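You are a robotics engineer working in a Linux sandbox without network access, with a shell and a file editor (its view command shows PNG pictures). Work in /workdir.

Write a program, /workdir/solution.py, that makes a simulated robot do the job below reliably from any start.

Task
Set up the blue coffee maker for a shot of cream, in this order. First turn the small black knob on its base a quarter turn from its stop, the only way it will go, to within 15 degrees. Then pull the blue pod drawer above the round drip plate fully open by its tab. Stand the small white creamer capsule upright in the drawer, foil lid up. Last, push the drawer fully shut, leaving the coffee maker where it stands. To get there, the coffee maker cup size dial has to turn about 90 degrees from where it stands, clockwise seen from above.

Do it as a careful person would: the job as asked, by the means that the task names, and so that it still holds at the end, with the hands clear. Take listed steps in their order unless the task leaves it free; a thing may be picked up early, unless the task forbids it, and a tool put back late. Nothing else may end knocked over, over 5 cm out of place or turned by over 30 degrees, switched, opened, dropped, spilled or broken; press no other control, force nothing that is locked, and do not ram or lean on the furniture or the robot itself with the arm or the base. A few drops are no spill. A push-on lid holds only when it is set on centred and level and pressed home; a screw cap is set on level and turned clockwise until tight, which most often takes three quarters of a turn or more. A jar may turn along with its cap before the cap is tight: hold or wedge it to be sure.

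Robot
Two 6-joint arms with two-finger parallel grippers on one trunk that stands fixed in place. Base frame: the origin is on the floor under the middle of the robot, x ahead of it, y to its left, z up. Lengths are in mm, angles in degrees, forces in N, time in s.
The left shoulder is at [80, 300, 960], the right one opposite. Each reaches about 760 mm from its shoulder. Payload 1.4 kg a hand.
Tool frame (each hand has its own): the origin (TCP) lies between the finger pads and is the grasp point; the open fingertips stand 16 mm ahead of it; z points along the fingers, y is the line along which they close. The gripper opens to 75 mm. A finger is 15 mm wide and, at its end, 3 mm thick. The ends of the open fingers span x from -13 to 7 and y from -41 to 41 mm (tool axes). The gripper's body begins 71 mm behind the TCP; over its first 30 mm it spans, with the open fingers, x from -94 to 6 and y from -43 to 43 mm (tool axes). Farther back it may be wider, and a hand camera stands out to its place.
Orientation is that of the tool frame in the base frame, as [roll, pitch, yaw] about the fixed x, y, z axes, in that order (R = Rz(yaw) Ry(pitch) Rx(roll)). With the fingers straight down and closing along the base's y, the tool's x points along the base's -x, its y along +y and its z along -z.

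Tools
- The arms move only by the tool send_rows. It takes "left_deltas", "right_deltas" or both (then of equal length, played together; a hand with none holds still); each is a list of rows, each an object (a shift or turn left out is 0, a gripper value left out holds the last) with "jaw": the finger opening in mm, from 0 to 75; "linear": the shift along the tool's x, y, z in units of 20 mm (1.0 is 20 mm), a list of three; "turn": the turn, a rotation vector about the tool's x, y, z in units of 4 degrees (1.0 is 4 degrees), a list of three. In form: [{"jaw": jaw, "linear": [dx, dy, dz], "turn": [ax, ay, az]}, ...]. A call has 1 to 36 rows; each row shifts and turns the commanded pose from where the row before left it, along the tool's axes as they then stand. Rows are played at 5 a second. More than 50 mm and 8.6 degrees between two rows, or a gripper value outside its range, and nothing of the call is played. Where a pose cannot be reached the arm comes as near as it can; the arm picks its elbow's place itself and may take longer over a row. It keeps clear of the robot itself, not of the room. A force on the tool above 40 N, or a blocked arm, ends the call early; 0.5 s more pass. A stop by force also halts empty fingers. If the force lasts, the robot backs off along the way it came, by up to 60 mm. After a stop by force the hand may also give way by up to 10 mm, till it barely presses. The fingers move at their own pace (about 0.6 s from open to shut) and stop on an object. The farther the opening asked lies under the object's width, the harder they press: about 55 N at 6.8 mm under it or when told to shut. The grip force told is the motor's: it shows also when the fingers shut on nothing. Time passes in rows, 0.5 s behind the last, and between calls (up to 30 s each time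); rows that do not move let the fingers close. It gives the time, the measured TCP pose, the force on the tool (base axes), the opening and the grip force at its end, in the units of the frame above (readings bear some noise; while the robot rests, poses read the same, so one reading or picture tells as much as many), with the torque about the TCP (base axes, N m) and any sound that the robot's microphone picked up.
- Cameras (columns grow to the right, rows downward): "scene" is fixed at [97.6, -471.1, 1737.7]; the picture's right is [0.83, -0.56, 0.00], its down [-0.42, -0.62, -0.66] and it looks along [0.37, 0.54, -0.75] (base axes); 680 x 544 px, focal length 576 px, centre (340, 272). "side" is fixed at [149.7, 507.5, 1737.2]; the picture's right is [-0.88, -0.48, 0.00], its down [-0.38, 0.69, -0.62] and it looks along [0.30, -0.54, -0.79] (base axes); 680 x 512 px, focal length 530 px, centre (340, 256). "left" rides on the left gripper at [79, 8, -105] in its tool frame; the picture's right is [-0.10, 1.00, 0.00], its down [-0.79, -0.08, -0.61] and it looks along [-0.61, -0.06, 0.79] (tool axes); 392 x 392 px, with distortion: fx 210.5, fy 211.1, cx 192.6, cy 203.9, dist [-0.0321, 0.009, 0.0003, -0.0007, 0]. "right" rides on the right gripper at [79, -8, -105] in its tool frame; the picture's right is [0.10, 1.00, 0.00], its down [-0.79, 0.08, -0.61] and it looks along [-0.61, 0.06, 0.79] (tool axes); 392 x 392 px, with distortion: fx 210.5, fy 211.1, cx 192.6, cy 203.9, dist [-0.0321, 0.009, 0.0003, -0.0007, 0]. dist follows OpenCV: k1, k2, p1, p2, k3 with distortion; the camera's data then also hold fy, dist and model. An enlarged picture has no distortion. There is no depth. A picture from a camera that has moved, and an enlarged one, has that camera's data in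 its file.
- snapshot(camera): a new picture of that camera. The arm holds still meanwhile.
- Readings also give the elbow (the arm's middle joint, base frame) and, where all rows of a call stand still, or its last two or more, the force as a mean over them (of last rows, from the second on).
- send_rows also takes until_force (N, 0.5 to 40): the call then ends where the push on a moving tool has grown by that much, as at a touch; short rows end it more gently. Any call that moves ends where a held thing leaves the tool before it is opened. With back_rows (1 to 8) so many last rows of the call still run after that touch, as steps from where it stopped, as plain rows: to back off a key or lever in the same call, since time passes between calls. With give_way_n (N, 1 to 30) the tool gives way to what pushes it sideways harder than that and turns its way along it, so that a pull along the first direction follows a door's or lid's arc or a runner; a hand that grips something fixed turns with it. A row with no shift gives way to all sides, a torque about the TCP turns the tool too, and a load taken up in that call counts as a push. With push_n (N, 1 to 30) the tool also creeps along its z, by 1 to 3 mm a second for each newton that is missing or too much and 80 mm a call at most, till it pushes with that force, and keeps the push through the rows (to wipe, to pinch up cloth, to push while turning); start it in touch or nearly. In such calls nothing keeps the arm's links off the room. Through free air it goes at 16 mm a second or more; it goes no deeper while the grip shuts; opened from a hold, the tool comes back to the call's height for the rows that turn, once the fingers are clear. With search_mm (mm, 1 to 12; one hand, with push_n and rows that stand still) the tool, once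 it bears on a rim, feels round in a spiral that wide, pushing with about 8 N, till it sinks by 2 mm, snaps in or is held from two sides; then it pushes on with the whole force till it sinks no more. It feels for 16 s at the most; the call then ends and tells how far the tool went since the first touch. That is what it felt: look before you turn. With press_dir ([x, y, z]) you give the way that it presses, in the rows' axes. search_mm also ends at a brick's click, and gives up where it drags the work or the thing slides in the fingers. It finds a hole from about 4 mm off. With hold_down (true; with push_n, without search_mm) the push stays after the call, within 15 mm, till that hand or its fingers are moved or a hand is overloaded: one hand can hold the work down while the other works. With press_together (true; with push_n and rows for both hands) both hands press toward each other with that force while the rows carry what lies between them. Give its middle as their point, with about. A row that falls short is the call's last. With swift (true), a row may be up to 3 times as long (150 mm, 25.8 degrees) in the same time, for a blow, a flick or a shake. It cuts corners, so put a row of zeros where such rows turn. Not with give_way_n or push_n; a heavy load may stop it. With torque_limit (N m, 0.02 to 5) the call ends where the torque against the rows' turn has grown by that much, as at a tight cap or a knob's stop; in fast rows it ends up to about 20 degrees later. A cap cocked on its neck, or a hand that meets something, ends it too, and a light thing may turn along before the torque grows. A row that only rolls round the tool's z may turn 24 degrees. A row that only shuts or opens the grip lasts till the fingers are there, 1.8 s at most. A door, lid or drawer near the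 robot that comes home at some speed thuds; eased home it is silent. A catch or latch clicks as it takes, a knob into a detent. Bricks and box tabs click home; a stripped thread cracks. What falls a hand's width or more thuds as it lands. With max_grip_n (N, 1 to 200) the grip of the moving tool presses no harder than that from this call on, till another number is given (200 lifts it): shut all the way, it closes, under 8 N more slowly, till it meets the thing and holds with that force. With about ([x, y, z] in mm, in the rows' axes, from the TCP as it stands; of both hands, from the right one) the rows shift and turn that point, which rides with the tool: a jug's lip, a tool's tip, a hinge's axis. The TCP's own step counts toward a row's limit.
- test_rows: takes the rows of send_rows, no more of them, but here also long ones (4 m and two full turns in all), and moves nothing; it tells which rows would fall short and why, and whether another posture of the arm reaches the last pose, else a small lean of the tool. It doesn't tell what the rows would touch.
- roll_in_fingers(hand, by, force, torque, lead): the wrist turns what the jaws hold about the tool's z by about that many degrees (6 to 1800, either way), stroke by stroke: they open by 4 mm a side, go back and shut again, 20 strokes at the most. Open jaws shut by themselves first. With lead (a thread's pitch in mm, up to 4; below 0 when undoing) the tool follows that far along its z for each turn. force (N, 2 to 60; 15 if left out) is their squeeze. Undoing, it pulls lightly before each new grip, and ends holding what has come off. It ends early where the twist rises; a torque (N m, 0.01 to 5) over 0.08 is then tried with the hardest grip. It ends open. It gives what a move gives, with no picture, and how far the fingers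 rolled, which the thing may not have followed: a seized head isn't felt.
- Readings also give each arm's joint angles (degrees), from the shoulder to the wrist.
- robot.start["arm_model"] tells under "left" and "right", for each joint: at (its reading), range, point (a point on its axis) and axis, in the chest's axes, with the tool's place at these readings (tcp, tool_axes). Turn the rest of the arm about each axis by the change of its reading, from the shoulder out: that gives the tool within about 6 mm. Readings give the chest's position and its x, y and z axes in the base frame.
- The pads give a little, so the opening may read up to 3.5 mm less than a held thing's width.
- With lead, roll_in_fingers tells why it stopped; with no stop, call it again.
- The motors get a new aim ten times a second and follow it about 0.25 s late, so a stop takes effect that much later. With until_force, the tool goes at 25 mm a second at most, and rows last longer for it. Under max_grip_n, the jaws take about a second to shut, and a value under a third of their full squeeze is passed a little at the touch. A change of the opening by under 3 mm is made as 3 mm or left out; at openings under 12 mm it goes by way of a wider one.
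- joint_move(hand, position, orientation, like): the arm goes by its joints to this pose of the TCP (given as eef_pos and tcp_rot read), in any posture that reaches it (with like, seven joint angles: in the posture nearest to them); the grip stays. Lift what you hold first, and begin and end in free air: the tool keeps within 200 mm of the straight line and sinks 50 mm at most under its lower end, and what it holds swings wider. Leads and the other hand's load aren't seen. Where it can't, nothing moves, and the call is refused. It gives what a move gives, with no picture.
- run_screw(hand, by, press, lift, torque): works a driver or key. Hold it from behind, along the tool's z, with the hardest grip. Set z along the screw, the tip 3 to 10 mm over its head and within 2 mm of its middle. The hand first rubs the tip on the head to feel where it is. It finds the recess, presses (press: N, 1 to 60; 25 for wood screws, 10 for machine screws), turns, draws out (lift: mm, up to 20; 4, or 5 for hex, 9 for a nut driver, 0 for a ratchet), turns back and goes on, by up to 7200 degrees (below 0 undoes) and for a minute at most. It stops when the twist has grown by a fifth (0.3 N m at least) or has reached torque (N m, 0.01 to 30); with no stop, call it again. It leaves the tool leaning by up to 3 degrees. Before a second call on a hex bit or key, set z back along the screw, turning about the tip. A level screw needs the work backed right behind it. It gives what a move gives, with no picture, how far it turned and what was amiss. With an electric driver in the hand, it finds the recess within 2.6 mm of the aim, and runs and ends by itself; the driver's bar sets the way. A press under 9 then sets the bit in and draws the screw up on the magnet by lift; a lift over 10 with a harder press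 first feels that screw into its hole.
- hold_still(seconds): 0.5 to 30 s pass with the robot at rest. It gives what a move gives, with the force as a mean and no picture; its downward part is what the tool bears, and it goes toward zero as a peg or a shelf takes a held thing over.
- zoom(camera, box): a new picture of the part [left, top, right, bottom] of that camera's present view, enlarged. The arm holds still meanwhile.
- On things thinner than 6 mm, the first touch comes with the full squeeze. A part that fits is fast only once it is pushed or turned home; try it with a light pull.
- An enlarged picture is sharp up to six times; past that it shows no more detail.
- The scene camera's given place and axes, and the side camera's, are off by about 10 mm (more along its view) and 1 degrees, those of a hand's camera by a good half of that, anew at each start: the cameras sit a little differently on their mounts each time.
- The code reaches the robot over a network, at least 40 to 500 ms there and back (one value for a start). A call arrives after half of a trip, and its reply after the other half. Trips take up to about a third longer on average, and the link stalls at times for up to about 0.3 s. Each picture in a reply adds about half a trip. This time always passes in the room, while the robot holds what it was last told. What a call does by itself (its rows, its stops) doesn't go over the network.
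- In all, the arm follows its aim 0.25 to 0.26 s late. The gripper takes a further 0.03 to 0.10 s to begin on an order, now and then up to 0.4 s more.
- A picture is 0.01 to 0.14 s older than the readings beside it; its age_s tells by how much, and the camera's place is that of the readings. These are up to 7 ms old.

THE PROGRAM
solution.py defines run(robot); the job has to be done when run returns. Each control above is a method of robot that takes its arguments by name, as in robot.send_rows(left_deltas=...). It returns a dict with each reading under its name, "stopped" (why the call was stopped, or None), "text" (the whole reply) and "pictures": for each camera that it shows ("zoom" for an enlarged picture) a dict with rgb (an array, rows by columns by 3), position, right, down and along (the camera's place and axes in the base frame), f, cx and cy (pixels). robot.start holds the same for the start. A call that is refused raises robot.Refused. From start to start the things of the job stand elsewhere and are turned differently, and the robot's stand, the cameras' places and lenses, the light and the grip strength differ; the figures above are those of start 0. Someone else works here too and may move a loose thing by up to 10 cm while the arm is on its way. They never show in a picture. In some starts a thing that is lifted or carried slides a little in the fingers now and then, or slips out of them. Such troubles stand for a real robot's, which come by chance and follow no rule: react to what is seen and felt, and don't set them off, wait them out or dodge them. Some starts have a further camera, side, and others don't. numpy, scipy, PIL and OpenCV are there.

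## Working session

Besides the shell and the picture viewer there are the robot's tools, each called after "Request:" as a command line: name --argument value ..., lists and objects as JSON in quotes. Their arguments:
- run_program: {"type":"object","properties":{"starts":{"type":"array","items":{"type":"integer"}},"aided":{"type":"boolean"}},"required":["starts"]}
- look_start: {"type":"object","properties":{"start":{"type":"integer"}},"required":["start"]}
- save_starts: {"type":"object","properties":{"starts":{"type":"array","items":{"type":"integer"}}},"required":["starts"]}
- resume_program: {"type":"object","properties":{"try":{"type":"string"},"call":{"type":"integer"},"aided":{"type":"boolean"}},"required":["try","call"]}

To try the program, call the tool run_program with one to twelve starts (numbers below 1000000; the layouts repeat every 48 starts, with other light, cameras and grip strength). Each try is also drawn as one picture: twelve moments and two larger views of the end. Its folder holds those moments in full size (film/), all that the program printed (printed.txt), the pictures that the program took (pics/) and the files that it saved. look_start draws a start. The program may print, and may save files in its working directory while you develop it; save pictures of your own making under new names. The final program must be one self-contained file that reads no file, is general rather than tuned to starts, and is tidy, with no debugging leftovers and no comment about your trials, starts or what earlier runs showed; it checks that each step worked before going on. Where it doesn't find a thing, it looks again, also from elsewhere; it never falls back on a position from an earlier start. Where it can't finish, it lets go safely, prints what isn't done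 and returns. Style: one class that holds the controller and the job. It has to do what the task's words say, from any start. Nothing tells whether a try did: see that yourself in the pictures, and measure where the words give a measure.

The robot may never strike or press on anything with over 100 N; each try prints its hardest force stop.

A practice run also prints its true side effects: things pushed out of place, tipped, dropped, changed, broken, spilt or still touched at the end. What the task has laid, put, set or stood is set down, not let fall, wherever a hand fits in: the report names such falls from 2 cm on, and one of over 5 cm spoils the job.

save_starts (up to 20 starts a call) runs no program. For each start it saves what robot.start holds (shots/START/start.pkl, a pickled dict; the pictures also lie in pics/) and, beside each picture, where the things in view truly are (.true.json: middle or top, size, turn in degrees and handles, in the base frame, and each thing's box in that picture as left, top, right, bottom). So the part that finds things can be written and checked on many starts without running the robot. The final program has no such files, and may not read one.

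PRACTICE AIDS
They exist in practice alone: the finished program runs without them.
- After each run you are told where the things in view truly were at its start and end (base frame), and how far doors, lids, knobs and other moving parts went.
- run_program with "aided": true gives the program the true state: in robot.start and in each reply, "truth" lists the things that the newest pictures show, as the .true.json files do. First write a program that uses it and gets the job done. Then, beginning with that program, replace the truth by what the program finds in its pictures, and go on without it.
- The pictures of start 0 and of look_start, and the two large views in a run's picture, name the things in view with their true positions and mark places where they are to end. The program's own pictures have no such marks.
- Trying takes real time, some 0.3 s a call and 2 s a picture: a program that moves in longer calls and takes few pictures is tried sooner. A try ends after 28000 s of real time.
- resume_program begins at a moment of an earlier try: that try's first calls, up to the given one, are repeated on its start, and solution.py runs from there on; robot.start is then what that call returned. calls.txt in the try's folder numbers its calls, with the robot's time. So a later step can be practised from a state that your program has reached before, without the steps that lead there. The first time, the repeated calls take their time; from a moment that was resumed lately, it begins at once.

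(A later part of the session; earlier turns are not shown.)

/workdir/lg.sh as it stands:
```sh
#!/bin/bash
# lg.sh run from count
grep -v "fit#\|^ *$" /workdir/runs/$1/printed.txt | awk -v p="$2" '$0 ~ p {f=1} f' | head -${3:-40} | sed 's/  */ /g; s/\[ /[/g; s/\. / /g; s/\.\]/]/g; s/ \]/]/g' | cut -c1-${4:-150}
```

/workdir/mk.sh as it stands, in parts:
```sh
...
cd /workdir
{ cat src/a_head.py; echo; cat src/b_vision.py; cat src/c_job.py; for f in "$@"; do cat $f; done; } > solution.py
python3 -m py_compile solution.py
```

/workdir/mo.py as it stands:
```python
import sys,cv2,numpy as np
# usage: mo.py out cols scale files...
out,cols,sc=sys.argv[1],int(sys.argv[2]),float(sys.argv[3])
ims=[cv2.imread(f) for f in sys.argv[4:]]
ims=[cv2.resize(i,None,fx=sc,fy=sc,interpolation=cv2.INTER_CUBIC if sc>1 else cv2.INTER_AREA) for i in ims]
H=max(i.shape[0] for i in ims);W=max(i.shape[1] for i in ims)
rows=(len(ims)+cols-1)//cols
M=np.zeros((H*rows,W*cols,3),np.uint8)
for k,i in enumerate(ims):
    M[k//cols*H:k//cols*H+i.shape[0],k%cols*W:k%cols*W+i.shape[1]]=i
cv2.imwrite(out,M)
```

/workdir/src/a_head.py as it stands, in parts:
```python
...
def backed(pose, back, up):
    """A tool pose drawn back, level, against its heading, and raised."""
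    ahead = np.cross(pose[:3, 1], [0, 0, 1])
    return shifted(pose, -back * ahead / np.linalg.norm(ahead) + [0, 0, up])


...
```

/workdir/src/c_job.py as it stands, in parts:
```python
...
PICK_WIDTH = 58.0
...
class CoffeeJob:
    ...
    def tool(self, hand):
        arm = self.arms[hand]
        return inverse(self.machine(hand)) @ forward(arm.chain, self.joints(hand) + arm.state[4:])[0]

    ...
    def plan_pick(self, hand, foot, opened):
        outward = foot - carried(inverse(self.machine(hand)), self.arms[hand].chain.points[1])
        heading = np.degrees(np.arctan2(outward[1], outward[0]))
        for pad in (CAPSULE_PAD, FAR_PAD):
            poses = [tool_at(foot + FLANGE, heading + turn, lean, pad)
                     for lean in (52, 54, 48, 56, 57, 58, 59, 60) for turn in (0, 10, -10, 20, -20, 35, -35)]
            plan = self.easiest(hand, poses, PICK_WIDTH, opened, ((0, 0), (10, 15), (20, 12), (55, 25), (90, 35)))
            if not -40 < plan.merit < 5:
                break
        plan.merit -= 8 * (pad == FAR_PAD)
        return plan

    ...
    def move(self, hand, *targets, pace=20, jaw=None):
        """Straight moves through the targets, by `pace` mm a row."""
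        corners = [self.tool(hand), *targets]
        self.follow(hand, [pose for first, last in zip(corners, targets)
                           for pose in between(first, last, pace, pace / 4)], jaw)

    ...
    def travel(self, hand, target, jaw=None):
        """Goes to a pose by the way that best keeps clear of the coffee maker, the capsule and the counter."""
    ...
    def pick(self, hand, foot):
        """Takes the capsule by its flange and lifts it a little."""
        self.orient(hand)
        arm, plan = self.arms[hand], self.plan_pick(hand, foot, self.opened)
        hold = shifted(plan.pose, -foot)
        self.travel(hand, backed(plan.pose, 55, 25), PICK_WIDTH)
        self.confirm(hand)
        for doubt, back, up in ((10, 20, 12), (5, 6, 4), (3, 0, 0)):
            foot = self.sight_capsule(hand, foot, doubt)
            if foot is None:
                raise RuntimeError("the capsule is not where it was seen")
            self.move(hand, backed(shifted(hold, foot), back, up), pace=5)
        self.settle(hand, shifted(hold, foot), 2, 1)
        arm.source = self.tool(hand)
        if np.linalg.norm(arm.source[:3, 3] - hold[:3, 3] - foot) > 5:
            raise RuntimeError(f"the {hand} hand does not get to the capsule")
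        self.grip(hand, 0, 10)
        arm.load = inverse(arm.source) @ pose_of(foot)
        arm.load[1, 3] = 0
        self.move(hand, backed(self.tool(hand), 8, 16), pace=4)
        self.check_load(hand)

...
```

Request:
run_program --starts '[33,5,32,34]' --aided true

```text
start 33: the program ran to its end; ended at 256 s after 163 calls; force stops 0; side effects: none; picture: runs/014_start33/film.png
truly, at the start (base frame, mm): coffee maker cup size dial middle [619.0, 99.0, 997.0], turned to 0.0 degrees (shut 0.0, open 120.0); coffee maker pod drawer middle [660.0, 58.0, 1119.0], slid to 0.0 (shut 0.0, open 95.0); plain creamer cup middle [722.0, -97.0, 962.0], turned 177.0 degrees; sideboard drawer middle [631.0, 255.0, 804.0], slid to 0.0 (shut 0.0, open 254.0); silicone bar mat middle [675.0, 275.0, 951.0], turned 0.0 degrees; mug middle [639.0, 500.0, 1002.0], turned 0.0 degrees; coffee maker brew button middle [609.0, 26.0, 989.0], slid to -0.0 (shut 0.0, open 3.0); mug middle [745.0, 382.0, 1001.0], turned -75.0 degrees
truly, at the end (base frame, mm): coffee maker cup size dial middle [619.0, 100.0, 997.0], turned to 90.0 degrees (shut 0.0, open 120.0); coffee maker pod drawer middle [660.0, 58.0, 1119.0], slid to 0.0 (shut 0.0, open 95.0); plain creamer cup middle [682.0, 55.0, 1124.0], turned -157.0 degrees; sideboard drawer middle [631.0, 255.0, 804.0], slid to 0.0 (shut 0.0, open 254.0); silicone bar mat middle [675.0, 275.0, 951.0], turned 0.0 degrees; mug middle [639.0, 500.0, 1002.0], turned 0.0 degrees; coffee maker brew button middle [609.0, 26.0, 989.0], slid to -0.0 (shut 0.0, open 3.0); mug middle [745.0, 382.0, 1001.0], turned -75.0 degrees
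truly, parts that move: coffee maker cup size dial turns from 0 (shut) to 120 (open) degrees: 0 at the start, 0 to 90 on the way, 90 at the end; coffee maker pod drawer slides from 0 (shut) to 95 (open) mm: 0 at the start, 0 to 95 on the way, 0 at the end; sideboard drawer slides from 0 (shut) to 254 (open) mm: 0 at the start, 0 to 0 on the way, 0 at the end; coffee maker brew button slides from 0 (shut) to 3 (open) mm: -0 at the start, -0 to -0 on the way, -0 at the end; coffee maker water lid turns from 0 (shut) to 100 (open) degrees: -0 at the start, -0 to -0 on the way, -0 at the end; air conditioner front grille turns from 0 (shut) to 85 (open) degrees: -0 at the start, -0 to -0 on the way, -0 at the end
                                                                                                                                                                                                                                                                                                                                                                                                                                                                                                                                                                                                                                                                                                                                                                                                                                                                                                                                                                                                                            
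                                                                                                                                                                                                                                                                                                                                                                                                                                                                                                                                                                                                                                                                                                                                                                                                                                                                                                                                                                                                                                                                                                                                                                                                                                                                                                                                                                                                                                                                                                                                                           

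cpu 38 []

start 5: the program ran to its end; ended at 281 s after 164 calls; force stops 0; side effects: none; picture: runs/014_start5/film.png
truly, at the start (base frame, mm): coffee maker cup size dial middle [619.0, 99.0, 997.0], turned to 0.0 degrees (shut 0.0, open 120.0); coffee maker pod drawer middle [660.0, 58.0, 1119.0], slid to 0.0 (shut 0.0, open 95.0); plain creamer cup middle [691.0, -54.0, 962.0], turned 5.0 degrees; sideboard drawer middle [631.0, 255.0, 804.0], slid to 0.0 (shut 0.0, open 254.0); silicone bar mat middle [675.0, 275.0, 951.0], turned 0.0 degrees; mug middle [639.0, 500.0, 1002.0], turned 0.0 degrees; coffee maker brew button middle [609.0, 26.0, 989.0], slid to -0.0 (shut 0.0, open 3.0); mug middle [745.0, 382.0, 1001.0], turned -75.0 degrees; coffee maker middle [691.0, 54.0, 1088.0], turned -97.0 degrees
truly, at the end (base frame, mm): coffee maker cup size dial middle [619.0, 100.0, 997.0], turned to 89.6 degrees (shut 0.0, open 120.0); coffee maker pod drawer middle [660.0, 58.0, 1119.0], slid to 0.0 (shut 0.0, open 95.0); plain creamer cup middle [680.0, 58.0, 1124.0], turned 26.0 degrees; sideboard drawer middle [631.0, 255.0, 804.0], slid to 0.0 (shut 0.0, open 254.0); silicone bar mat middle [675.0, 275.0, 951.0], turned 0.0 degrees; mug middle [639.0, 500.0, 1002.0], turned 0.0 degrees; coffee maker brew button middle [609.0, 26.0, 989.0], slid to -0.0 (shut 0.0, open 3.0); mug middle [745.0, 382.0, 1001.0], turned -75.0 degrees; coffee maker middle [691.0, 54.0, 1088.0], turned -97.0 degrees
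truly, parts that move: coffee maker cup size dial turns from 0 (shut) to 120 (open) degrees: 0 at the start, 0 to 89.6 on the way, 89.6 at the end; coffee maker pod drawer slides from 0 (shut) to 95 (open) mm: 0 at the start, 0 to 95 on the way, 0 at the end; sideboard drawer slides from 0 (shut) to 254 (open) mm: 0 at the start, 0 to 0 on the way, 0 at the end; coffee maker brew button slides from 0 (shut) to 3 (open) mm: -0 at the start, -0 to -0 on the way, -0 at the end; coffee maker water lid turns from 0 (shut) to 100 (open) degrees: -0 at the start, -0 to -0 on the way, -0 at the end; air conditioner front grille turns from 0 (shut) to 85 (open) degrees: -0 at the start, -0 to -0 on the way, -0 at the end
                                                                                                                                                                                                                                                                                                                                                                                                                                                                                                                                                                                                                                                                                                                                                                                                                                                                                                                                                                                                                            
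                                                                                                                                                                                                                                                                                                                                                                                                                                                                                                                                                                                                                                                                                                                                                                                                                                                                                                                                                                                                                                                                                                                                                                                                                                                                                                                                                                                                                                                                                                                                                           

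cpu 39 []

start 32: the program ran to its end; ended at 254 s after 166 calls; force stops 0; side effects: none; picture: runs/014_start32/film.png
truly, at the start (base frame, mm): coffee maker cup size dial middle [669.0, 99.0, 997.0], turned to 0.0 degrees (shut 0.0, open 120.0); coffee maker pod drawer middle [710.0, 58.0, 1119.0], slid to 0.0 (shut 0.0, open 95.0); plain creamer cup middle [698.0, -79.0, 962.0], turned 131.0 degrees; sideboard drawer middle [681.0, 255.0, 804.0], slid to 0.0 (shut 0.0, open 254.0); silicone bar mat middle [725.0, 275.0, 951.0], turned 0.0 degrees; mug middle [689.0, 500.0, 1002.0], turned 0.0 degrees; coffee maker brew button middle [659.0, 26.0, 989.0], slid to -0.0 (shut 0.0, open 3.0); mug middle [795.0, 382.0, 1001.0], turned -75.0 degrees
truly, at the end (base frame, mm): coffee maker cup size dial middle [669.0, 100.0, 997.0], turned to 90.4 degrees (shut 0.0, open 120.0); coffee maker pod drawer middle [710.0, 58.0, 1119.0], slid to 0.0 (shut 0.0, open 95.0); plain creamer cup middle [731.0, 56.0, 1124.0], turned 158.0 degrees; sideboard drawer middle [681.0, 255.0, 804.0], slid to 0.0 (shut 0.0, open 254.0); silicone bar mat middle [725.0, 275.0, 951.0], turned 0.0 degrees; mug middle [689.0, 500.0, 1002.0], turned 0.0 degrees; coffee maker brew button middle [659.0, 26.0, 989.0], slid to -0.0 (shut 0.0, open 3.0); mug middle [795.0, 382.0, 1001.0], turned -75.0 degrees
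truly, parts that move: coffee maker cup size dial turns from 0 (shut) to 120 (open) degrees: 0 at the start, 0 to 90.4 on the way, 90.4 at the end; coffee maker pod drawer slides from 0 (shut) to 95 (open) mm: 0 at the start, 0 to 95 on the way, 0 at the end; sideboard drawer slides from 0 (shut) to 254 (open) mm: 0 at the start, 0 to 0 on the way, 0 at the end; coffee maker brew button slides from 0 (shut) to 3 (open) mm: -0 at the start, -0 to -0 on the way, -0 at the end; coffee maker water lid turns from 0 (shut) to 100 (open) degrees: -0 at the start, -0 to -0 on the way, -0 at the end; air conditioner front grille turns from 0 (shut) to 85 (open) degrees: -0 at the start, -0 to -0 on the way, -0 at the end
                                                                                                                                                                                                                                                                                                                                                                                                                                                                                                                                                                                                                                                                                                                                                                                                                                                                                                                                                                                                                            
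                                                                                                                                                                                                                                                                                                                                                                                                                                                                                                                                                                                                                                                                                                                                                                                                                                                                                                                                                                                                                                                                                                                                                                                                                                                                                                                                                                                                                                                                                                                                                           

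cpu 38 []

start 34: the program ran to its end; ended at 244 s after 179 calls; force stops 0; side effects: none; picture: runs/014_start34/film.png
truly, at the start (base frame, mm): coffee maker cup size dial middle [619.0, 99.0, 997.0], turned to 0.0 degrees (shut 0.0, open 120.0); coffee maker pod drawer middle [660.0, 58.0, 1119.0], slid to 0.0 (shut 0.0, open 95.0); plain creamer cup middle [706.0, -103.0, 962.0], turned 165.0 degrees; sideboard drawer middle [631.0, 255.0, 804.0], slid to 0.0 (shut 0.0, open 254.0); silicone bar mat middle [675.0, 275.0, 951.0], turned 0.0 degrees; mug middle [639.0, 500.0, 1002.0], turned 0.0 degrees; coffee maker brew button middle [609.0, 26.0, 989.0], slid to -0.0 (shut 0.0, open 3.0); mug middle [745.0, 382.0, 1001.0], turned -75.0 degrees; coffee maker middle [691.0, 54.0, 1088.0], turned -97.0 degrees
truly, at the end (base frame, mm): coffee maker cup size dial middle [618.0, 99.0, 997.0], turned to 89.6 degrees (shut 0.0, open 120.0); coffee maker pod drawer middle [660.0, 57.0, 1119.0], slid to 0.0 (shut 0.0, open 95.0); plain creamer cup middle [680.0, 55.0, 1124.0], turned -177.0 degrees; sideboard drawer middle [631.0, 255.0, 804.0], slid to 0.0 (shut 0.0, open 254.0); silicone bar mat middle [675.0, 275.0, 951.0], turned 0.0 degrees; mug middle [639.0, 500.0, 1002.0], turned 0.0 degrees; coffee maker brew button middle [609.0, 25.0, 989.0], slid to -0.0 (shut 0.0, open 3.0); mug middle [745.0, 382.0, 1001.0], turned -75.0 degrees
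truly, parts that move: coffee maker cup size dial turns from 0 (shut) to 120 (open) degrees: 0 at the start, 0 to 89.6 on the way, 89.6 at the end; coffee maker pod drawer slides from 0 (shut) to 95 (open) mm: 0 at the start, 0 to 95 on the way, 0 at the end; sideboard drawer slides from 0 (shut) to 254 (open) mm: 0 at the start, 0 to 0 on the way, 0 at the end; coffee maker brew button slides from 0 (shut) to 3 (open) mm: -0 at the start, -0 to -0 on the way, -0 at the end; coffee maker water lid turns from 0 (shut) to 100 (open) degrees: -0 at the start, -0 to -0 on the way, -0 at the end; air conditioner front grille turns from 0 (shut) to 85 (open) degrees: -0 at the start, -0 to -0 on the way, -0 at the end
                                                                                                                                                                                                                                                                                                                                                                                                                                                                                                                                                                                                                                                                                                                                                                                                                                                                                                                                                                               
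                                                                                                                                                                                                                                                                                                                                                                                                                                                                                                                                                                                                                                                                                                                                                                                                                                                                                                                                                                                                                                                                                                                                                                                                                                                                                                                                                                                                                                                                                                                                                           

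cpu 42 ['ferry: the capsule is not where it was seen']
```

```bash
cd /workdir && ./lg.sh 014_start33 "plan_errand" 26 160 | tail -20; echo; ./lg.sh 014_start34 "plan_errand" 40 130 | grep ">>\|!!\|pick\|grip"; grep "sight_capsule q" runs/014_start34/printed.txt; f=$(grep "sight_capsule q" runs/014_start34/printed.txt | head -3 | sed 's/.*fit#\([0-9]*\).*/\1/' | while read n; do printf "runs/014_start34/fit%03d.jpg " $n; done); python3 mo.py /tmp/m.png 3 1 $f
```

```text
t93.1 travel r n9 [-5 -177.4 50] h24.0 l59.9 r-0.1 miss [0.5 0.1 -3.7] e [-0.2 0.8 -1.1 0.1 0.4 0.4] el62 F [-7 -2 -2] w 58.0 0.0 
 look r shift [0.6 1.1 -1.1] [0.1 -0.2 0.1]
>> sight_capsule right 10 -> [47.5 -148 -2.3]
t96.3 pick r n6 [20.1 -160.9 42] h24.0 l60.1 r0.0 miss [0.6 -0.4 0.6] e [0.3 0.8 -0.7 0.4 0.5 0.4] el46 F [-11 -3 -2] w 58.0 0.1 
>> sight_capsule right 5 -> [44.2 -145.8 -1.9]
t98.2 pick r n3 [28.1 -152.4 33.9] h24.0 l60.1 r0.0 miss [-0.9 0.2 -0] e [0.2 1.4 -1.9 1.2 0.6 0.5] el39 F [-8 -4 -2] w 58.0 0.0 
>> sight_capsule right 3 -> [43.9 -145.7 -1.7]
t100.0 pick r n2 [33.3 -150.2 25.5] h23.9 l59.6 r-0.1 miss [-0.8 -0.2 -4.6] e [0.1 1.5 -2.2 1.3 0.4 0.5] el34 F [-9 -4 -2] w 58.0 0.1 
t100.9 settle r n1 [34 -151.1 26.4] h23.9 l59.3 r0.2 miss [-0.1 -1.1 -3.6] e [-0 0.4 0.3 -0.4 -0.2 0.3] el32 F [-11 -2 -2] w 58.0 0.1 
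t102.9 grip r n4 [33.8 -150.6 25.9] h23.9 l59.3 r0.1 miss e [-0.1 0.1 -0.4 0.2 -0.1 0.1] el32 F [8 2 2] w 36.2 10.2 
t104.6 pick r n5 [26 -153.6 35.6] h23.9 l58.8 r0.1 miss [-0.4 0.3 -6.2] e [-0.1 -0.8 -0.4 0.8 -0.1 0.1] el35 F [12 4 2] w 36.2 9.4 
>> check_load right -> None [40.3 -146.9 8.7] h0.4 l3.3 r1.6 [14.9 0.3 27.4]
t109.9 travel r n17 [-135.2 -144.7 36.9] h33.5 l58.8 r-0.0 miss [-2 -0.7 -3.8] e [0.2 0.7 -0.1 -0.3 -0.2 -0.1] el99 F [-5 -2 -2] w 36.2 9.5 
 look r shift [0.1 -0.8 -0.7] [0 0 -0.1]
>> check_load right -> None [-121.2 -135.6 9.3] h9.2 l3.3 r1.7 [14.1 0.6 28.5]
t112.1 set_down r n2 [-135.9 -145.3 27.1] h33.3 l58.8 r-0.1 miss [-1.7 -0.3 -3.4] e [0 0.6 0.1 -0.5 0.1 0.3] el101 F [2 1 2] w 36.2 9.3 
t113.3 set_down r n2 [-135.6 -144.9 25.2] h33.3 l59.3 r0.1 miss [-1.4 0.1 0.7] e [-0.3 0.9 0.2 -0.6 -0.4 0.2] el101 F [0 1 1] w 36.2 9.4 
t114.2 grip r n1 [-136.2 -143.9 25.6] h33.5 l59.3 r0.0 miss e [-0.1 0 0.1 -0.1 -0.1 0] el101 F [1 -0 1] w 36.2 9.4 
t116.0 grip r n4 [-136.1 -144.1 25.6] h33.5 l59.3 r0.0 miss e [-0.1 0 0.1 -0.1 -0 0] el101 F [2 0 -0] w 47.3 0.0 
t118.3 ferry r n8 [-181.9 -174.9 46.7] h33.6 l59.4 r-0.1 miss [0.1 -0.5 1.1] e [-0.1 -0.5 0.5 0.3 -0.2 -0.1] el113 F [5 2 0] w 47.3 0.0 

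>> plan_errand -> namespace(hand='right', place=array([-120., -135., -3]))
>> sight_capsule right 10 -> None
!! ferry the capsule is not where it was seen
>> survey -> False
>> spot_capsule scene 300 -> [-55.6 -154.3 -2.9]
>> plan_errand -> namespace(hand='right', place=array([-120., -135., -3]))
>> sight_capsule right 10 -> [-58.8 -153.7 -3.5]
t103.7 pick r n8 [-81.4 -168 38.5] h29.1 l52.3 r-0.2 miss [0.2 -1.4 -0] e [0.4 1.1 -1.3 1.2 0.2 0.3] el78 F [-5 -4 -3] w 58.1 0.1 
>> sight_capsule right 5 -> [-59.5 -152.6 -3.6]
t105.5 pick r n4 [-70 -157.7 28] h29.2 l51.7 r-0.0 miss [0.1 0.8 -2.4] e [0.2 0.7 -0.6 0.5 -0.1 0.2] el73 F [-4 -2 -0] w 58.1 0.1 
>> sight_capsule right 3 -> [-59.8 -151.6 -4.1]
t106.9 pick r n2 [-64.7 -154.5 26.3] h29.5 l52.0 r0.0 miss [0.5 0.2 0.4] e [0.3 0.6 -0.3 -0.5 -0.1 -0] el72 F [-5 -3 -2] w 58.1 0.
t108.3 grip r n4 [-64.1 -156.2 26.4] h29.2 l52.0 r-0.0 miss e [0.1 0.1 -0.1 0 -0.1 -0] el72 F [2 1 -0] w 40.1 0.0 
t109.7 grip r n4 [-64.5 -155.2 26.1] h29.3 l52.0 r-0.0 miss e [0 0 -0.1 0.1 -0.2 -0] el72 F [2 1 0] w 36.0 9.1 
t111.3 pick r n5 [-70.8 -160.9 39.9] h29.2 l51.7 r0.0 miss [0.6 -1.7 -2.2] e [0.2 -0.8 -0.5 0.3 -0.1 -0] el72 F [4 2 -2] w 36.0 9.
>> check_load right -> None [-63.1 -156.2 8.8] h0.0 l1.8 r-0.7 [18.8 0.3 26.3]
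>> check_load right -> None [-119.1 -135.6 8.2] h6.0 l1.5 r-0.8 [18.5 0.2 26.8]
t118.1 grip r n1 [-129.1 -142.2 25.9] h34.6 l51.7 r0.1 miss e [-0.1 -0 0.1 -0.1 -0.1 -0] el89 F [-1 -0 -0] w 36.0 9.1 
t119.9 grip r n4 [-129.2 -142.1 25.8] h34.6 l51.7 r0.1 miss e [-0.1 -0 0.1 -0.1 -0.2 -0] el89 F [1 1 1] w 47.3 0.1 
>> survey -> False
   fit#21 sight_capsule q0.33 n114 motion [ 10.9 -11.1  -3.6   0.    0.7   0. ]
   fit#22 sight_capsule q0.32 n114 motion [ 10.8 -12.8  -3.5  -0.1   0.8   0. ]
   fit#23 sight_capsule q0.31 n126 motion [-18.7   3.1  -0.5   0.2   0.1   0. ]
   fit#28 sight_capsule q0.97 n117 motion [-3.3  0.6 -0.6  0.5 -0.7 -0. ]
   fit#29 sight_capsule q0.97 n117 motion [-3.3  0.6 -0.6  0.5 -0.7 -0. ]
   fit#30 sight_capsule q0.97 n117 motion [-3.3  0.6 -0.6  0.5 -0.7 -0. ]
   fit#31 sight_capsule q0.96 n129 motion [-0.7  1.1 -0.   0.4 -1.1 -0. ]
   fit#32 sight_capsule q0.96 n129 motion [-0.7  1.1 -0.   0.4 -1.1 -0. ]
   fit#33 sight_capsule q0.96 n129 motion [-0.7  1.1 -0.   0.4 -1.1 -0. ]
   fit#34 sight_capsule q0.91 n134 motion [-0.3  0.9 -0.5  0.5 -1.  -0. ]
   fit#35 sight_capsule q0.91 n134 motion [-0.3  0.9 -0.5  0.5 -1.  -0. ]
   fit#36 sight_capsule q0.91 n134 motion [-0.3  0.9 -0.5  0.5 -1.  -0. ]
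   fit#56 sight_capsule q0.95 n117 motion [-1.5 -0.6  1.3 -0.3 -0.2  0. ]
   fit#57 sight_capsule q0.95 n117 motion [-1.5 -0.6  1.3 -0.3 -0.2  0. ]
   fit#58 sight_capsule q0.95 n117 motion [-1.5 -0.6  1.3 -0.3 -0.2  0. ]
   fit#59 sight_capsule q0.93 n129 motion [-0.3  0.2 -0.1 -0.5 -0.5 -0. ]
   fit#60 sight_capsule q0.93 n129 motion [-0.3  0.2 -0.1 -0.5 -0.5 -0. ]
   fit#61 sight_capsule q0.93 n129 motion [-0.3  0.2 -0.1 -0.5 -0.5 -0. ]
   fit#62 sight_capsule q0.88 n134 motion [ 0.   0.2 -0.5 -0.7 -0.8 -0. ]
   fit#63 sight_capsule q0.88 n134 motion [ 0.   0.2 -0.5 -0.7 -0.8 -0. ]
   fit#64 sight_capsule q0.88 n134 motion [ 0.   0.2 -0.5 -0.7 -0.8 -0. ]
```

View /tmp/m.png

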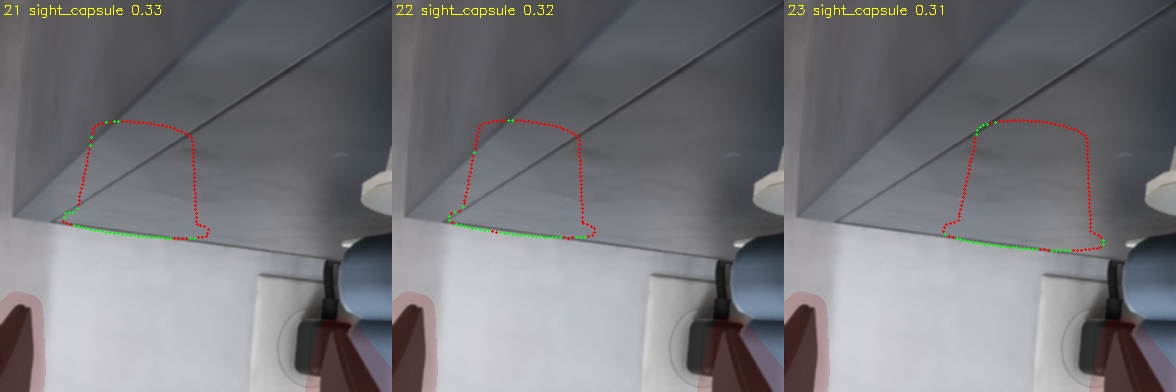

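```bash
cd /workdir && cat > ed.py <<'E'
A,B,C='src/a_head.py','src/b_vision.py','src/c_job.py'
def sub(f,a,b,n=1):
    s=open(f).read(); assert s.count(a)>=1,(f,a); assert n!=1 or s.count(a)==1,(f,a,s.count(a)); open(f,'w').write(s.replace(a,b))
E
python3 - <<'E'
exec(open('ed.py').read())
sub(C,"(20, 12), (55, 25), (90, 35))","(20, 12), (55, 40), (90, 50))")
sub(C,"self.travel(hand, backed(plan.pose, 55, 25), PICK_WIDTH)","self.travel(hand, backed(plan.pose, 55, 40), PICK_WIDTH)")
sub(C,"((10, 20, 12), (5, 6, 4), (3, 0, 0))","((10, 22, 14), (5, 6, 4), (3, 0, 0))")
sub(C,'''            if foot is None:
                raise RuntimeError("the capsule is not where it was seen")
''','''            if foot is None:
                self.move(hand, backed(self.tool(hand), 20, 35), pace=8)
                raise RuntimeError("the capsule is not where it was seen")
''')
E
./mk.sh src/z_debug.py
```

```text
(no output)
```

Request:
save_starts --starts '[49,52,54,55,56,57,106,108,109,110,111,112,1025,1026,1027,1028,500013,500015,500016,500019]'

```text
shots/49: start.pkl, pics/000_scene.true.json, pics/000_right.true.json, pics/000_left.true.json, pics/000_side.true.json
shots/52: start.pkl, pics/000_scene.true.json, pics/000_right.true.json, pics/000_left.true.json, pics/000_side.true.json
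shots/54: start.pkl, pics/000_scene.true.json, pics/000_right.true.json, pics/000_left.true.json, pics/000_side.true.json
shots/55: start.pkl, pics/000_scene.true.json, pics/000_right.true.json, pics/000_left.true.json, pics/000_side.true.json
shots/56: start.pkl, pics/000_scene.true.json, pics/000_right.true.json, pics/000_left.true.json, pics/000_side.true.json
shots/57: start.pkl, pics/000_scene.true.json, pics/000_right.true.json, pics/000_left.true.json, pics/000_side.true.json
shots/106: start.pkl, pics/000_scene.true.json, pics/000_right.true.json, pics/000_left.true.json, pics/000_side.true.json
shots/108: start.pkl, pics/000_scene.true.json, pics/000_right.true.json, pics/000_left.true.json, pics/000_side.true.json
shots/109: start.pkl, pics/000_scene.true.json, pics/000_right.true.json, pics/000_left.true.json, pics/000_side.true.json
shots/110: start.pkl, pics/000_scene.true.json, pics/000_right.true.json, pics/000_left.true.json, pics/000_side.true.json
shots/111: start.pkl, pics/000_scene.true.json, pics/000_right.true.json, pics/000_left.true.json, pics/000_side.true.json
shots/112: start.pkl, pics/000_scene.true.json, pics/000_right.true.json, pics/000_left.true.json, pics/000_side.true.json
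shots/1025: start.pkl, pics/000_scene.true.json, pics/000_right.true.json, pics/000_left.true.json, pics/000_side.true.json
shots/1026: start.pkl, pics/000_scene.true.json, pics/000_right.true.json, pics/000_left.true.json, pics/000_side.true.json
shots/1027: start.pkl, pics/000_scene.true.json, pics/000_right.true.json, pics/000_left.true.json, pics/000_side.true.json
shots/1028: start.pkl, pics/000_scene.true.json, pics/000_right.true.json, pics/000_left.true.json, pics/000_side.true.json
shots/500013: start.pkl, pics/000_scene.true.json, pics/000_right.true.json, pics/000_left.true.json, pics/000_side.true.json
shots/500015: start.pkl, pics/000_scene.true.json, pics/000_right.true.json, pics/000_left.true.json, pics/000_side.true.json
shots/500016: start.pkl, pics/000_scene.true.json, pics/000_right.true.json, pics/000_left.true.json, pics/000_side.true.json
shots/500019: start.pkl, pics/000_scene.true.json, pics/000_right.true.json, pics/000_left.true.json, pics/000_side.true.json
```

Request:
run_program --starts '[49,52,54,55,56,57,106,108,109,110,111,112]' --aided true

```text
start 49: the program ran to its end; ended at 301 s after 164 calls; force stops 0; side effects: none; picture: runs/016_start49/film.png
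truly, at the start (base frame, mm): coffee maker cup size dial middle [619.0, 99.0, 997.0], turned to 0.0 degrees (shut 0.0, open 120.0); coffee maker pod drawer middle [660.0, 58.0, 1119.0], slid to 0.0 (shut 0.0, open 95.0); plain creamer cup middle [591.0, -104.0, 962.0], turned -30.0 degrees; sideboard drawer middle [631.0, 255.0, 804.0], slid to 0.0 (shut 0.0, open 254.0); silicone bar mat middle [675.0, 275.0, 951.0], turned 0.0 degrees; mug middle [639.0, 500.0, 1002.0], turned 0.0 degrees; coffee maker brew button middle [609.0, 26.0, 989.0], slid to -0.0 (shut 0.0, open 3.0); mug middle [745.0, 382.0, 1001.0], turned -75.0 degrees
truly, at the end (base frame, mm): coffee maker cup size dial middle [619.0, 100.0, 997.0], turned to 90.3 degrees (shut 0.0, open 120.0); coffee maker pod drawer middle [660.0, 58.0, 1119.0], slid to 0.0 (shut 0.0, open 95.0); plain creamer cup middle [678.0, 58.0, 1124.0], turned -17.0 degrees; sideboard drawer middle [631.0, 255.0, 804.0], slid to 0.0 (shut 0.0, open 254.0); silicone bar mat middle [675.0, 275.0, 951.0], turned 0.0 degrees; mug middle [639.0, 500.0, 1002.0], turned 0.0 degrees; coffee maker brew button middle [608.0, 27.0, 989.0], slid to -0.0 (shut 0.0, open 3.0); mug middle [745.0, 382.0, 1001.0], turned -75.0 degrees
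truly, parts that move: coffee maker cup size dial turns from 0 (shut) to 120 (open) degrees: 0 at the start, 0 to 90.3 on the way, 90.3 at the end; coffee maker pod drawer slides from 0 (shut) to 95 (open) mm: 0 at the start, 0 to 95 on the way, 0 at the end; sideboard drawer slides from 0 (shut) to 254 (open) mm: 0 at the start, 0 to 0 on the way, 0 at the end; coffee maker brew button slides from 0 (shut) to 3 (open) mm: -0 at the start, -0 to -0 on the way, -0 at the end; coffee maker water lid turns from 0 (shut) to 100 (open) degrees: -0 at the start, -0 to -0 on the way, -0 at the end; air conditioner front grille turns from 0 (shut) to 85 (open) degrees: -0 at the start, -0 to -0 on the way, -0 at the end
                                                                                                                                                                                                                                                                                                                                                                                                                                                                                                                                                                                                                                                                                                                                                                                                                                                                                                                                                                                                                            
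                                                                                                                                                                                                                                                                                                                                                                                                                                                                                                                                                                                                                                                                                                                                                                                                                                                                                                                                                                                                                                                                                                                                                                                                                                                                                                                                                                                                                                                                                                                                                           

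cpu 39 []

start 52: the program ran to its end; ended at 223 s after 142 calls; force stops 0; side effects: none; picture: runs/016_start52/film.png
truly, at the start (base frame, mm): coffee maker cup size dial middle [569.0, 49.0, 997.0], turned to 0.0 degrees (shut 0.0, open 120.0); coffee maker pod drawer middle [610.0, 8.0, 1119.0], slid to 0.0 (shut 0.0, open 95.0); plain creamer cup middle [611.0, -158.0, 962.0], turned 10.0 degrees; sideboard drawer middle [581.0, 205.0, 804.0], slid to 0.0 (shut 0.0, open 254.0); mug middle [589.0, 450.0, 1002.0], turned 0.0 degrees; silicone bar mat middle [625.0, 225.0, 951.0], turned 0.0 degrees; coffee maker brew button middle [559.0, -24.0, 989.0], slid to -0.0 (shut 0.0, open 3.0); mug middle [695.0, 332.0, 1001.0], turned -75.0 degrees
truly, at the end (base frame, mm): coffee maker cup size dial middle [569.0, 50.0, 997.0], turned to 89.8 degrees (shut 0.0, open 120.0); coffee maker pod drawer middle [610.0, 8.0, 1119.0], slid to 0.0 (shut 0.0, open 95.0); plain creamer cup middle [637.0, 11.0, 1124.0], turned 17.0 degrees; sideboard drawer middle [581.0, 205.0, 804.0], slid to 0.0 (shut 0.0, open 254.0); mug middle [589.0, 450.0, 1002.0], turned 0.0 degrees; silicone bar mat middle [625.0, 225.0, 951.0], turned 0.0 degrees; coffee maker brew button middle [559.0, -24.0, 989.0], slid to -0.0 (shut 0.0, open 3.0); mug middle [695.0, 332.0, 1001.0], turned -75.0 degrees; coffee maker middle [641.0, 4.0, 1088.0], turned -97.0 degrees
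truly, parts that move: coffee maker cup size dial turns from 0 (shut) to 120 (open) degrees: 0 at the start, 0 to 89.8 on the way, 89.8 at the end; coffee maker pod drawer slides from 0 (shut) to 95 (open) mm: 0 at the start, 0 to 95 on the way, 0 at the end; sideboard drawer slides from 0 (shut) to 254 (open) mm: 0 at the start, 0 to 0 on the way, 0 at the end; coffee maker brew button slides from 0 (shut) to 3 (open) mm: -0 at the start, -0 to -0 on the way, -0 at the end; coffee maker water lid turns from 0 (shut) to 100 (open) degrees: -0 at the start, -0 to -0 on the way, -0 at the end; air conditioner front grille turns from 0 (shut) to 85 (open) degrees: -0 at the start, -0 to -0 on the way, -0 at the end
                                                                                                                                                                                                                                                                                                                                                                                                                                                                                                                                                                                                                                                                                                                                                                                                                                                                                                                                                                                                                            
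                                                                                                                                                                                                                                                                                                                                                                                                                                                                                                                                                                                                                                                                                                                                                                                                                                                                                                                                                                                                                                                                                                                                                                                                                                                                                                                                                                                                                                                                                                                                                           

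cpu 34 []

start 54: the program ran to its end; ended at 197 s after 136 calls; force stops 0; side effects: none; picture: runs/016_start54/film.png
truly, at the start (base frame, mm): coffee maker cup size dial middle [569.0, 99.0, 997.0], turned to 0.0 degrees (shut 0.0, open 120.0); coffee maker pod drawer middle [610.0, 58.0, 1119.0], slid to 0.0 (shut 0.0, open 95.0); plain creamer cup middle [666.0, -91.0, 962.0], turned -147.0 degrees; sideboard drawer middle [581.0, 255.0, 804.0], slid to 0.0 (shut 0.0, open 254.0); silicone bar mat middle [625.0, 275.0, 951.0], turned 0.0 degrees; mug middle [589.0, 500.0, 1002.0], turned 0.0 degrees; coffee maker brew button middle [559.0, 26.0, 989.0], slid to -0.0 (shut 0.0, open 3.0); mug middle [695.0, 382.0, 1001.0], turned -75.0 degrees
truly, at the end (base frame, mm): coffee maker cup size dial middle [569.0, 100.0, 997.0], turned to 90.2 degrees (shut 0.0, open 120.0); coffee maker pod drawer middle [610.0, 58.0, 1119.0], slid to 0.0 (shut 0.0, open 95.0); plain creamer cup middle [628.0, 55.0, 1124.0], turned -145.0 degrees; sideboard drawer middle [581.0, 255.0, 804.0], slid to 0.0 (shut 0.0, open 254.0); silicone bar mat middle [625.0, 275.0, 951.0], turned 0.0 degrees; mug middle [589.0, 500.0, 1002.0], turned 0.0 degrees; coffee maker brew button middle [558.0, 27.0, 989.0], slid to -0.0 (shut 0.0, open 3.0); mug middle [695.0, 382.0, 1001.0], turned -75.0 degrees
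truly, parts that move: coffee maker cup size dial turns from 0 (shut) to 120 (open) degrees: 0 at the start, 0 to 90.2 on the way, 90.2 at the end; coffee maker pod drawer slides from 0 (shut) to 95 (open) mm: 0 at the start, 0 to 95 on the way, 0 at the end; sideboard drawer slides from 0 (shut) to 254 (open) mm: 0 at the start, 0 to 0 on the way, 0 at the end; coffee maker brew button slides from 0 (shut) to 3 (open) mm: -0 at the start, -0 to -0 on the way, -0 at the end; coffee maker water lid turns from 0 (shut) to 100 (open) degrees: -0 at the start, -0 to -0 on the way, -0 at the end; air conditioner front grille turns from 0 (shut) to 85 (open) degrees: -0 at the start, -0 to -0 on the way, -0 at the end
                                                                                                                                                                                                                                                                                                                                                                                                                                                                                                                                                                                                                                                                                                                                                                                                                                                                                                                                                                                                                            
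                                                                                                                                                                                                                                                                                                                                                                                                                                                                                                                                                                                                                                                                                                                                                                                                                                                                                                                                                                                                                                                                                                                                                                                                                                                                                                                                                                                                                                                                                                                                                           

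cpu 32 []

start 55: the program ran to its end; ended at 239 s after 163 calls; force stops 0; side effects: none; picture: runs/016_start55/film.png
truly, at the start (base frame, mm): coffee maker cup size dial middle [619.0, 99.0, 997.0], turned to 0.0 degrees (shut 0.0, open 120.0); coffee maker pod drawer middle [660.0, 58.0, 1119.0], slid to 0.0 (shut 0.0, open 95.0); plain creamer cup middle [604.0, -85.0, 962.0], turned 104.0 degrees; sideboard drawer middle [631.0, 255.0, 804.0], slid to 0.0 (shut 0.0, open 254.0); silicone bar mat middle [675.0, 275.0, 951.0], turned 0.0 degrees; mug middle [639.0, 500.0, 1002.0], turned 0.0 degrees; coffee maker brew button middle [609.0, 26.0, 989.0], slid to -0.0 (shut 0.0, open 3.0); mug middle [745.0, 382.0, 1001.0], turned -75.0 degrees
truly, at the end (base frame, mm): coffee maker cup size dial middle [619.0, 100.0, 997.0], turned to 89.8 degrees (shut 0.0, open 120.0); coffee maker pod drawer middle [660.0, 59.0, 1119.0], slid to 0.0 (shut 0.0, open 95.0); plain creamer cup middle [677.0, 59.0, 1124.0], turned 125.0 degrees; sideboard drawer middle [631.0, 255.0, 804.0], slid to 0.0 (shut 0.0, open 254.0); silicone bar mat middle [675.0, 275.0, 951.0], turned 0.0 degrees; mug middle [639.0, 500.0, 1002.0], turned 0.0 degrees; coffee maker brew button middle [609.0, 27.0, 989.0], slid to -0.0 (shut 0.0, open 3.0); mug middle [745.0, 382.0, 1001.0], turned -75.0 degrees
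truly, parts that move: coffee maker cup size dial turns from 0 (shut) to 120 (open) degrees: 0 at the start, 0 to 89.8 on the way, 89.8 at the end; coffee maker pod drawer slides from 0 (shut) to 95 (open) mm: 0 at the start, 0 to 95 on the way, 0 at the end; sideboard drawer slides from 0 (shut) to 254 (open) mm: 0 at the start, 0 to 0 on the way, 0 at the end; coffee maker brew button slides from 0 (shut) to 3 (open) mm: -0 at the start, -0 to -0 on the way, -0 at the end; coffee maker water lid turns from 0 (shut) to 100 (open) degrees: -0 at the start, -0 to -0 on the way, -0 at the end; air conditioner front grille turns from 0 (shut) to 85 (open) degrees: -0 at the start, -0 to -0 on the way, -0 at the end
                                                                                                                                                                                                                                                                                                                                                                                                                                                                                                                                                                                                                                                                                                                                                                                                                                                                                                                                                                                                                            
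                                                                                                                                                                                                                                                                                                                                                                                                                                                                                                                                                                                                                                                                                                                                                                                                                                                                                                                                                                                                                                                                                                                                                                                                                                                                                                                                                                                                                                                                                                                                                           

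cpu 38 []

start 56: the program ran to its end; ended at 226 s after 139 calls; force stops 0; side effects: none; picture: runs/016_start56/film.png
truly, at the start (base frame, mm): coffee maker cup size dial middle [619.0, 49.0, 997.0], turned to 0.0 degrees (shut 0.0, open 120.0); coffee maker pod drawer middle [660.0, 8.0, 1119.0], slid to 0.0 (shut 0.0, open 95.0); plain creamer cup middle [602.0, -145.0, 962.0], turned 175.0 degrees; sideboard drawer middle [631.0, 205.0, 804.0], slid to 0.0 (shut 0.0, open 254.0); silicone bar mat middle [675.0, 225.0, 951.0], turned 0.0 degrees; mug middle [639.0, 450.0, 1002.0], turned 0.0 degrees; coffee maker brew button middle [609.0, -24.0, 989.0], slid to -0.0 (shut 0.0, open 3.0); mug middle [745.0, 332.0, 1001.0], turned -75.0 degrees; quail figurine middle [733.0, 550.0, 1025.0], turned 170.0 degrees
truly, at the end (base frame, mm): coffee maker cup size dial middle [619.0, 49.0, 997.0], turned to 90.2 degrees (shut 0.0, open 120.0); coffee maker pod drawer middle [660.0, 8.0, 1119.0], slid to 0.0 (shut 0.0, open 95.0); plain creamer cup middle [684.0, 4.0, 1124.0], turned 157.0 degrees; sideboard drawer middle [631.0, 205.0, 804.0], slid to 0.0 (shut 0.0, open 254.0); silicone bar mat middle [675.0, 225.0, 951.0], turned 0.0 degrees; mug middle [639.0, 450.0, 1002.0], turned 0.0 degrees; coffee maker brew button middle [609.0, -24.0, 989.0], slid to -0.0 (shut 0.0, open 3.0); mug middle [745.0, 332.0, 1001.0], turned -75.0 degrees; quail figurine middle [733.0, 550.0, 1025.0], turned 170.0 degrees
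truly, parts that move: coffee maker cup size dial turns from 0 (shut) to 120 (open) degrees: 0 at the start, 0 to 90.2 on the way, 90.2 at the end; coffee maker pod drawer slides from 0 (shut) to 95 (open) mm: 0 at the start, 0 to 95 on the way, 0 at the end; sideboard drawer slides from 0 (shut) to 254 (open) mm: 0 at the start, 0 to 0 on the way, 0 at the end; coffee maker brew button slides from 0 (shut) to 3 (open) mm: -0 at the start, -0 to -0 on the way, -0 at the end; coffee maker water lid turns from 0 (shut) to 100 (open) degrees: -0 at the start, -0 to -0 on the way, -0 at the end; air conditioner front grille turns from 0 (shut) to 85 (open) degrees: -0 at the start, -0 to -0 on the way, -0 at the end
                                                                                                                                                                                                                                                                                                                                                                                                                                                                                                                                                                                                                                                                                                                                                                                                                                                                                                                                                                                                                            
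                                                                                                                                                                                                                                                                                                                                                                                                                                                                                                                                                                                                                                                                                                                                                                                                                                                                                                                                                                                                                                                                                                                                                                                                                                                                                                                                                                                                                                                                                                                                                           

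cpu 33 []

start 57: the program ran to its end; ended at 185 s after 139 calls; force stops 0; side effects: none; picture: runs/016_start57/film.png
truly, at the start (base frame, mm): coffee maker cup size dial middle [619.0, 49.0, 997.0], turned to 0.0 degrees (shut 0.0, open 120.0); coffee maker pod drawer middle [660.0, 8.0, 1119.0], slid to 0.0 (shut 0.0, open 95.0); plain creamer cup middle [615.0, -127.0, 962.0], turned -86.0 degrees; sideboard drawer middle [631.0, 205.0, 804.0], slid to 0.0 (shut 0.0, open 254.0); silicone bar mat middle [675.0, 225.0, 951.0], turned 0.0 degrees; mug middle [639.0, 450.0, 1002.0], turned 0.0 degrees; coffee maker brew button middle [609.0, -24.0, 989.0], slid to -0.0 (shut 0.0, open 3.0); mug middle [745.0, 332.0, 1001.0], turned -75.0 degrees; quail figurine middle [733.0, 550.0, 1025.0], turned 170.0 degrees
truly, at the end (base frame, mm): coffee maker cup size dial middle [619.0, 50.0, 997.0], turned to 90.1 degrees (shut 0.0, open 120.0); coffee maker pod drawer middle [660.0, 8.0, 1119.0], slid to 0.0 (shut 0.0, open 95.0); plain creamer cup middle [680.0, 1.0, 1124.0], turned -85.0 degrees; sideboard drawer middle [631.0, 205.0, 804.0], slid to 0.0 (shut 0.0, open 254.0); silicone bar mat middle [675.0, 225.0, 951.0], turned 0.0 degrees; mug middle [639.0, 450.0, 1002.0], turned 0.0 degrees; coffee maker brew button middle [609.0, -24.0, 989.0], slid to -0.0 (shut 0.0, open 3.0); mug middle [745.0, 332.0, 1001.0], turned -75.0 degrees; quail figurine middle [733.0, 550.0, 1025.0], turned 170.0 degrees
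truly, parts that move: coffee maker cup size dial turns from 0 (shut) to 120 (open) degrees: 0 at the start, 0 to 90.1 on the way, 90.1 at the end; coffee maker pod drawer slides from 0 (shut) to 95 (open) mm: 0 at the start, 0 to 95 on the way, 0 at the end; sideboard drawer slides from 0 (shut) to 254 (open) mm: 0 at the start, 0 to 0 on the way, 0 at the end; coffee maker brew button slides from 0 (shut) to 3 (open) mm: -0 at the start, -0 to -0 on the way, -0 at the end; coffee maker water lid turns from 0 (shut) to 100 (open) degrees: -0 at the start, -0 to -0 on the way, -0 at the end; air conditioner front grille turns from 0 (shut) to 85 (open) degrees: -0 at the start, -0 to -0 on the way, -0 at the end
                                                                                                                                                                                                                                                                                                                                                                                                                                                                                                                                                                                                                                                                                                                                                                                                                                                                                                                                                                                                                            
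                                                                                                                                                                                                                                                                                                                                                                                                                                                                                                                                                                                                                                                                                                                                                                                                                                                                                                                                                                                                                                                                                                                                                                                                                                                                                                                                                                                                                                                                                                                                                           

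cpu 33 []

start 106: the program ran to its end; ended at 195 s after 138 calls; force stops 0; side effects: none; picture: runs/016_start106/film.png
truly, at the start (base frame, mm): coffee maker cup size dial middle [569.0, 49.0, 997.0], turned to 0.0 degrees (shut 0.0, open 120.0); coffee maker pod drawer middle [610.0, 8.0, 1119.0], slid to 0.0 (shut 0.0, open 95.0); plain creamer cup middle [561.0, -124.0, 962.0], turned 66.0 degrees; sideboard drawer middle [581.0, 205.0, 804.0], slid to 0.0 (shut 0.0, open 254.0); mug middle [589.0, 450.0, 1002.0], turned 0.0 degrees; silicone bar mat middle [625.0, 225.0, 951.0], turned 0.0 degrees; coffee maker brew button middle [559.0, -24.0, 989.0], slid to -0.0 (shut 0.0, open 3.0); mug middle [695.0, 332.0, 1001.0], turned -75.0 degrees; coffee maker middle [641.0, 4.0, 1088.0], turned -97.0 degrees
truly, at the end (base frame, mm): coffee maker cup size dial middle [569.0, 49.0, 997.0], turned to 90.4 degrees (shut 0.0, open 120.0); coffee maker pod drawer middle [610.0, 8.0, 1119.0], slid to 0.0 (shut 0.0, open 95.0); plain creamer cup middle [627.0, 2.0, 1124.0], turned 38.0 degrees; sideboard drawer middle [581.0, 205.0, 804.0], slid to 0.0 (shut 0.0, open 254.0); mug middle [589.0, 450.0, 1002.0], turned 0.0 degrees; coffee maker brew button middle [559.0, -25.0, 989.0], slid to -0.0 (shut 0.0, open 3.0); silicone bar mat middle [625.0, 225.0, 951.0], turned 0.0 degrees; mug middle [695.0, 332.0, 1001.0], turned -75.0 degrees; coffee maker middle [641.0, 4.0, 1088.0], turned -97.0 degrees
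truly, parts that move: coffee maker cup size dial turns from 0 (shut) to 120 (open) degrees: 0 at the start, 0 to 90.4 on the way, 90.4 at the end; coffee maker pod drawer slides from 0 (shut) to 95 (open) mm: 0 at the start, 0 to 95 on the way, 0 at the end; sideboard drawer slides from 0 (shut) to 254 (open) mm: 0 at the start, 0 to 0 on the way, 0 at the end; coffee maker brew button slides from 0 (shut) to 3 (open) mm: -0 at the start, -0 to -0 on the way, -0 at the end; coffee maker water lid turns from 0 (shut) to 100 (open) degrees: -0 at the start, -0 to -0 on the way, -0 at the end; air conditioner front grille turns from 0 (shut) to 85 (open) degrees: -0 at the start, -0 to -0 on the way, -0 at the end
                                                                                                                                                                                                                                                                                                                                                                                                                                                                                                                                                                                                                                                                                                                                                                                                                                                                                                                                                                                                                            
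                                                                                                                                                                                                                                                                                                                                                                                                                                                                                                                                                                                                                                                                                                                                                                                                                                                                                                                                                                                                                                                                                                                                                                                                                                                                                                                                                                                                                                                                                                                                                           

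cpu 40 []

start 108: the program ran to its end; ended at 206 s after 142 calls; force stops 0; side effects: none; picture: runs/016_start108/film.png
truly, at the start (base frame, mm): coffee maker cup size dial middle [619.0, 49.0, 997.0], turned to 0.0 degrees (shut 0.0, open 120.0); coffee maker pod drawer middle [660.0, 8.0, 1119.0], slid to 0.0 (shut 0.0, open 95.0); plain creamer cup middle [630.0, -120.0, 962.0], turned -93.0 degrees; sideboard drawer middle [631.0, 205.0, 804.0], slid to 0.0 (shut 0.0, open 254.0); silicone bar mat middle [675.0, 225.0, 951.0], turned 0.0 degrees; mug middle [639.0, 450.0, 1002.0], turned 0.0 degrees; coffee maker brew button middle [609.0, -24.0, 989.0], slid to -0.0 (shut 0.0, open 3.0); mug middle [745.0, 332.0, 1001.0], turned -75.0 degrees; quail figurine middle [733.0, 550.0, 1025.0], turned 170.0 degrees
truly, at the end (base frame, mm): coffee maker cup size dial middle [619.0, 49.0, 997.0], turned to 89.6 degrees (shut 0.0, open 120.0); coffee maker pod drawer middle [660.0, 8.0, 1119.0], slid to 0.0 (shut 0.0, open 95.0); plain creamer cup middle [685.0, 6.0, 1124.0], turned -102.0 degrees; sideboard drawer middle [631.0, 205.0, 804.0], slid to 0.0 (shut 0.0, open 254.0); silicone bar mat middle [675.0, 225.0, 951.0], turned 0.0 degrees; mug middle [639.0, 450.0, 1002.0], turned 0.0 degrees; coffee maker brew button middle [609.0, -24.0, 989.0], slid to -0.0 (shut 0.0, open 3.0); mug middle [745.0, 332.0, 1001.0], turned -75.0 degrees; quail figurine middle [733.0, 550.0, 1025.0], turned 170.0 degrees
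truly, parts that move: coffee maker cup size dial turns from 0 (shut) to 120 (open) degrees: 0 at the start, 0 to 89.6 on the way, 89.6 at the end; coffee maker pod drawer slides from 0 (shut) to 95 (open) mm: 0 at the start, 0 to 95 on the way, 0 at the end; sideboard drawer slides from 0 (shut) to 254 (open) mm: 0 at the start, 0 to 0 on the way, 0 at the end; coffee maker brew button slides from 0 (shut) to 3 (open) mm: -0 at the start, -0 to -0 on the way, -0 at the end; coffee maker water lid turns from 0 (shut) to 100 (open) degrees: -0 at the start, -0 to -0 on the way, -0 at the end; air conditioner front grille turns from 0 (shut) to 85 (open) degrees: -0 at the start, -0 to -0 on the way, -0 at the end
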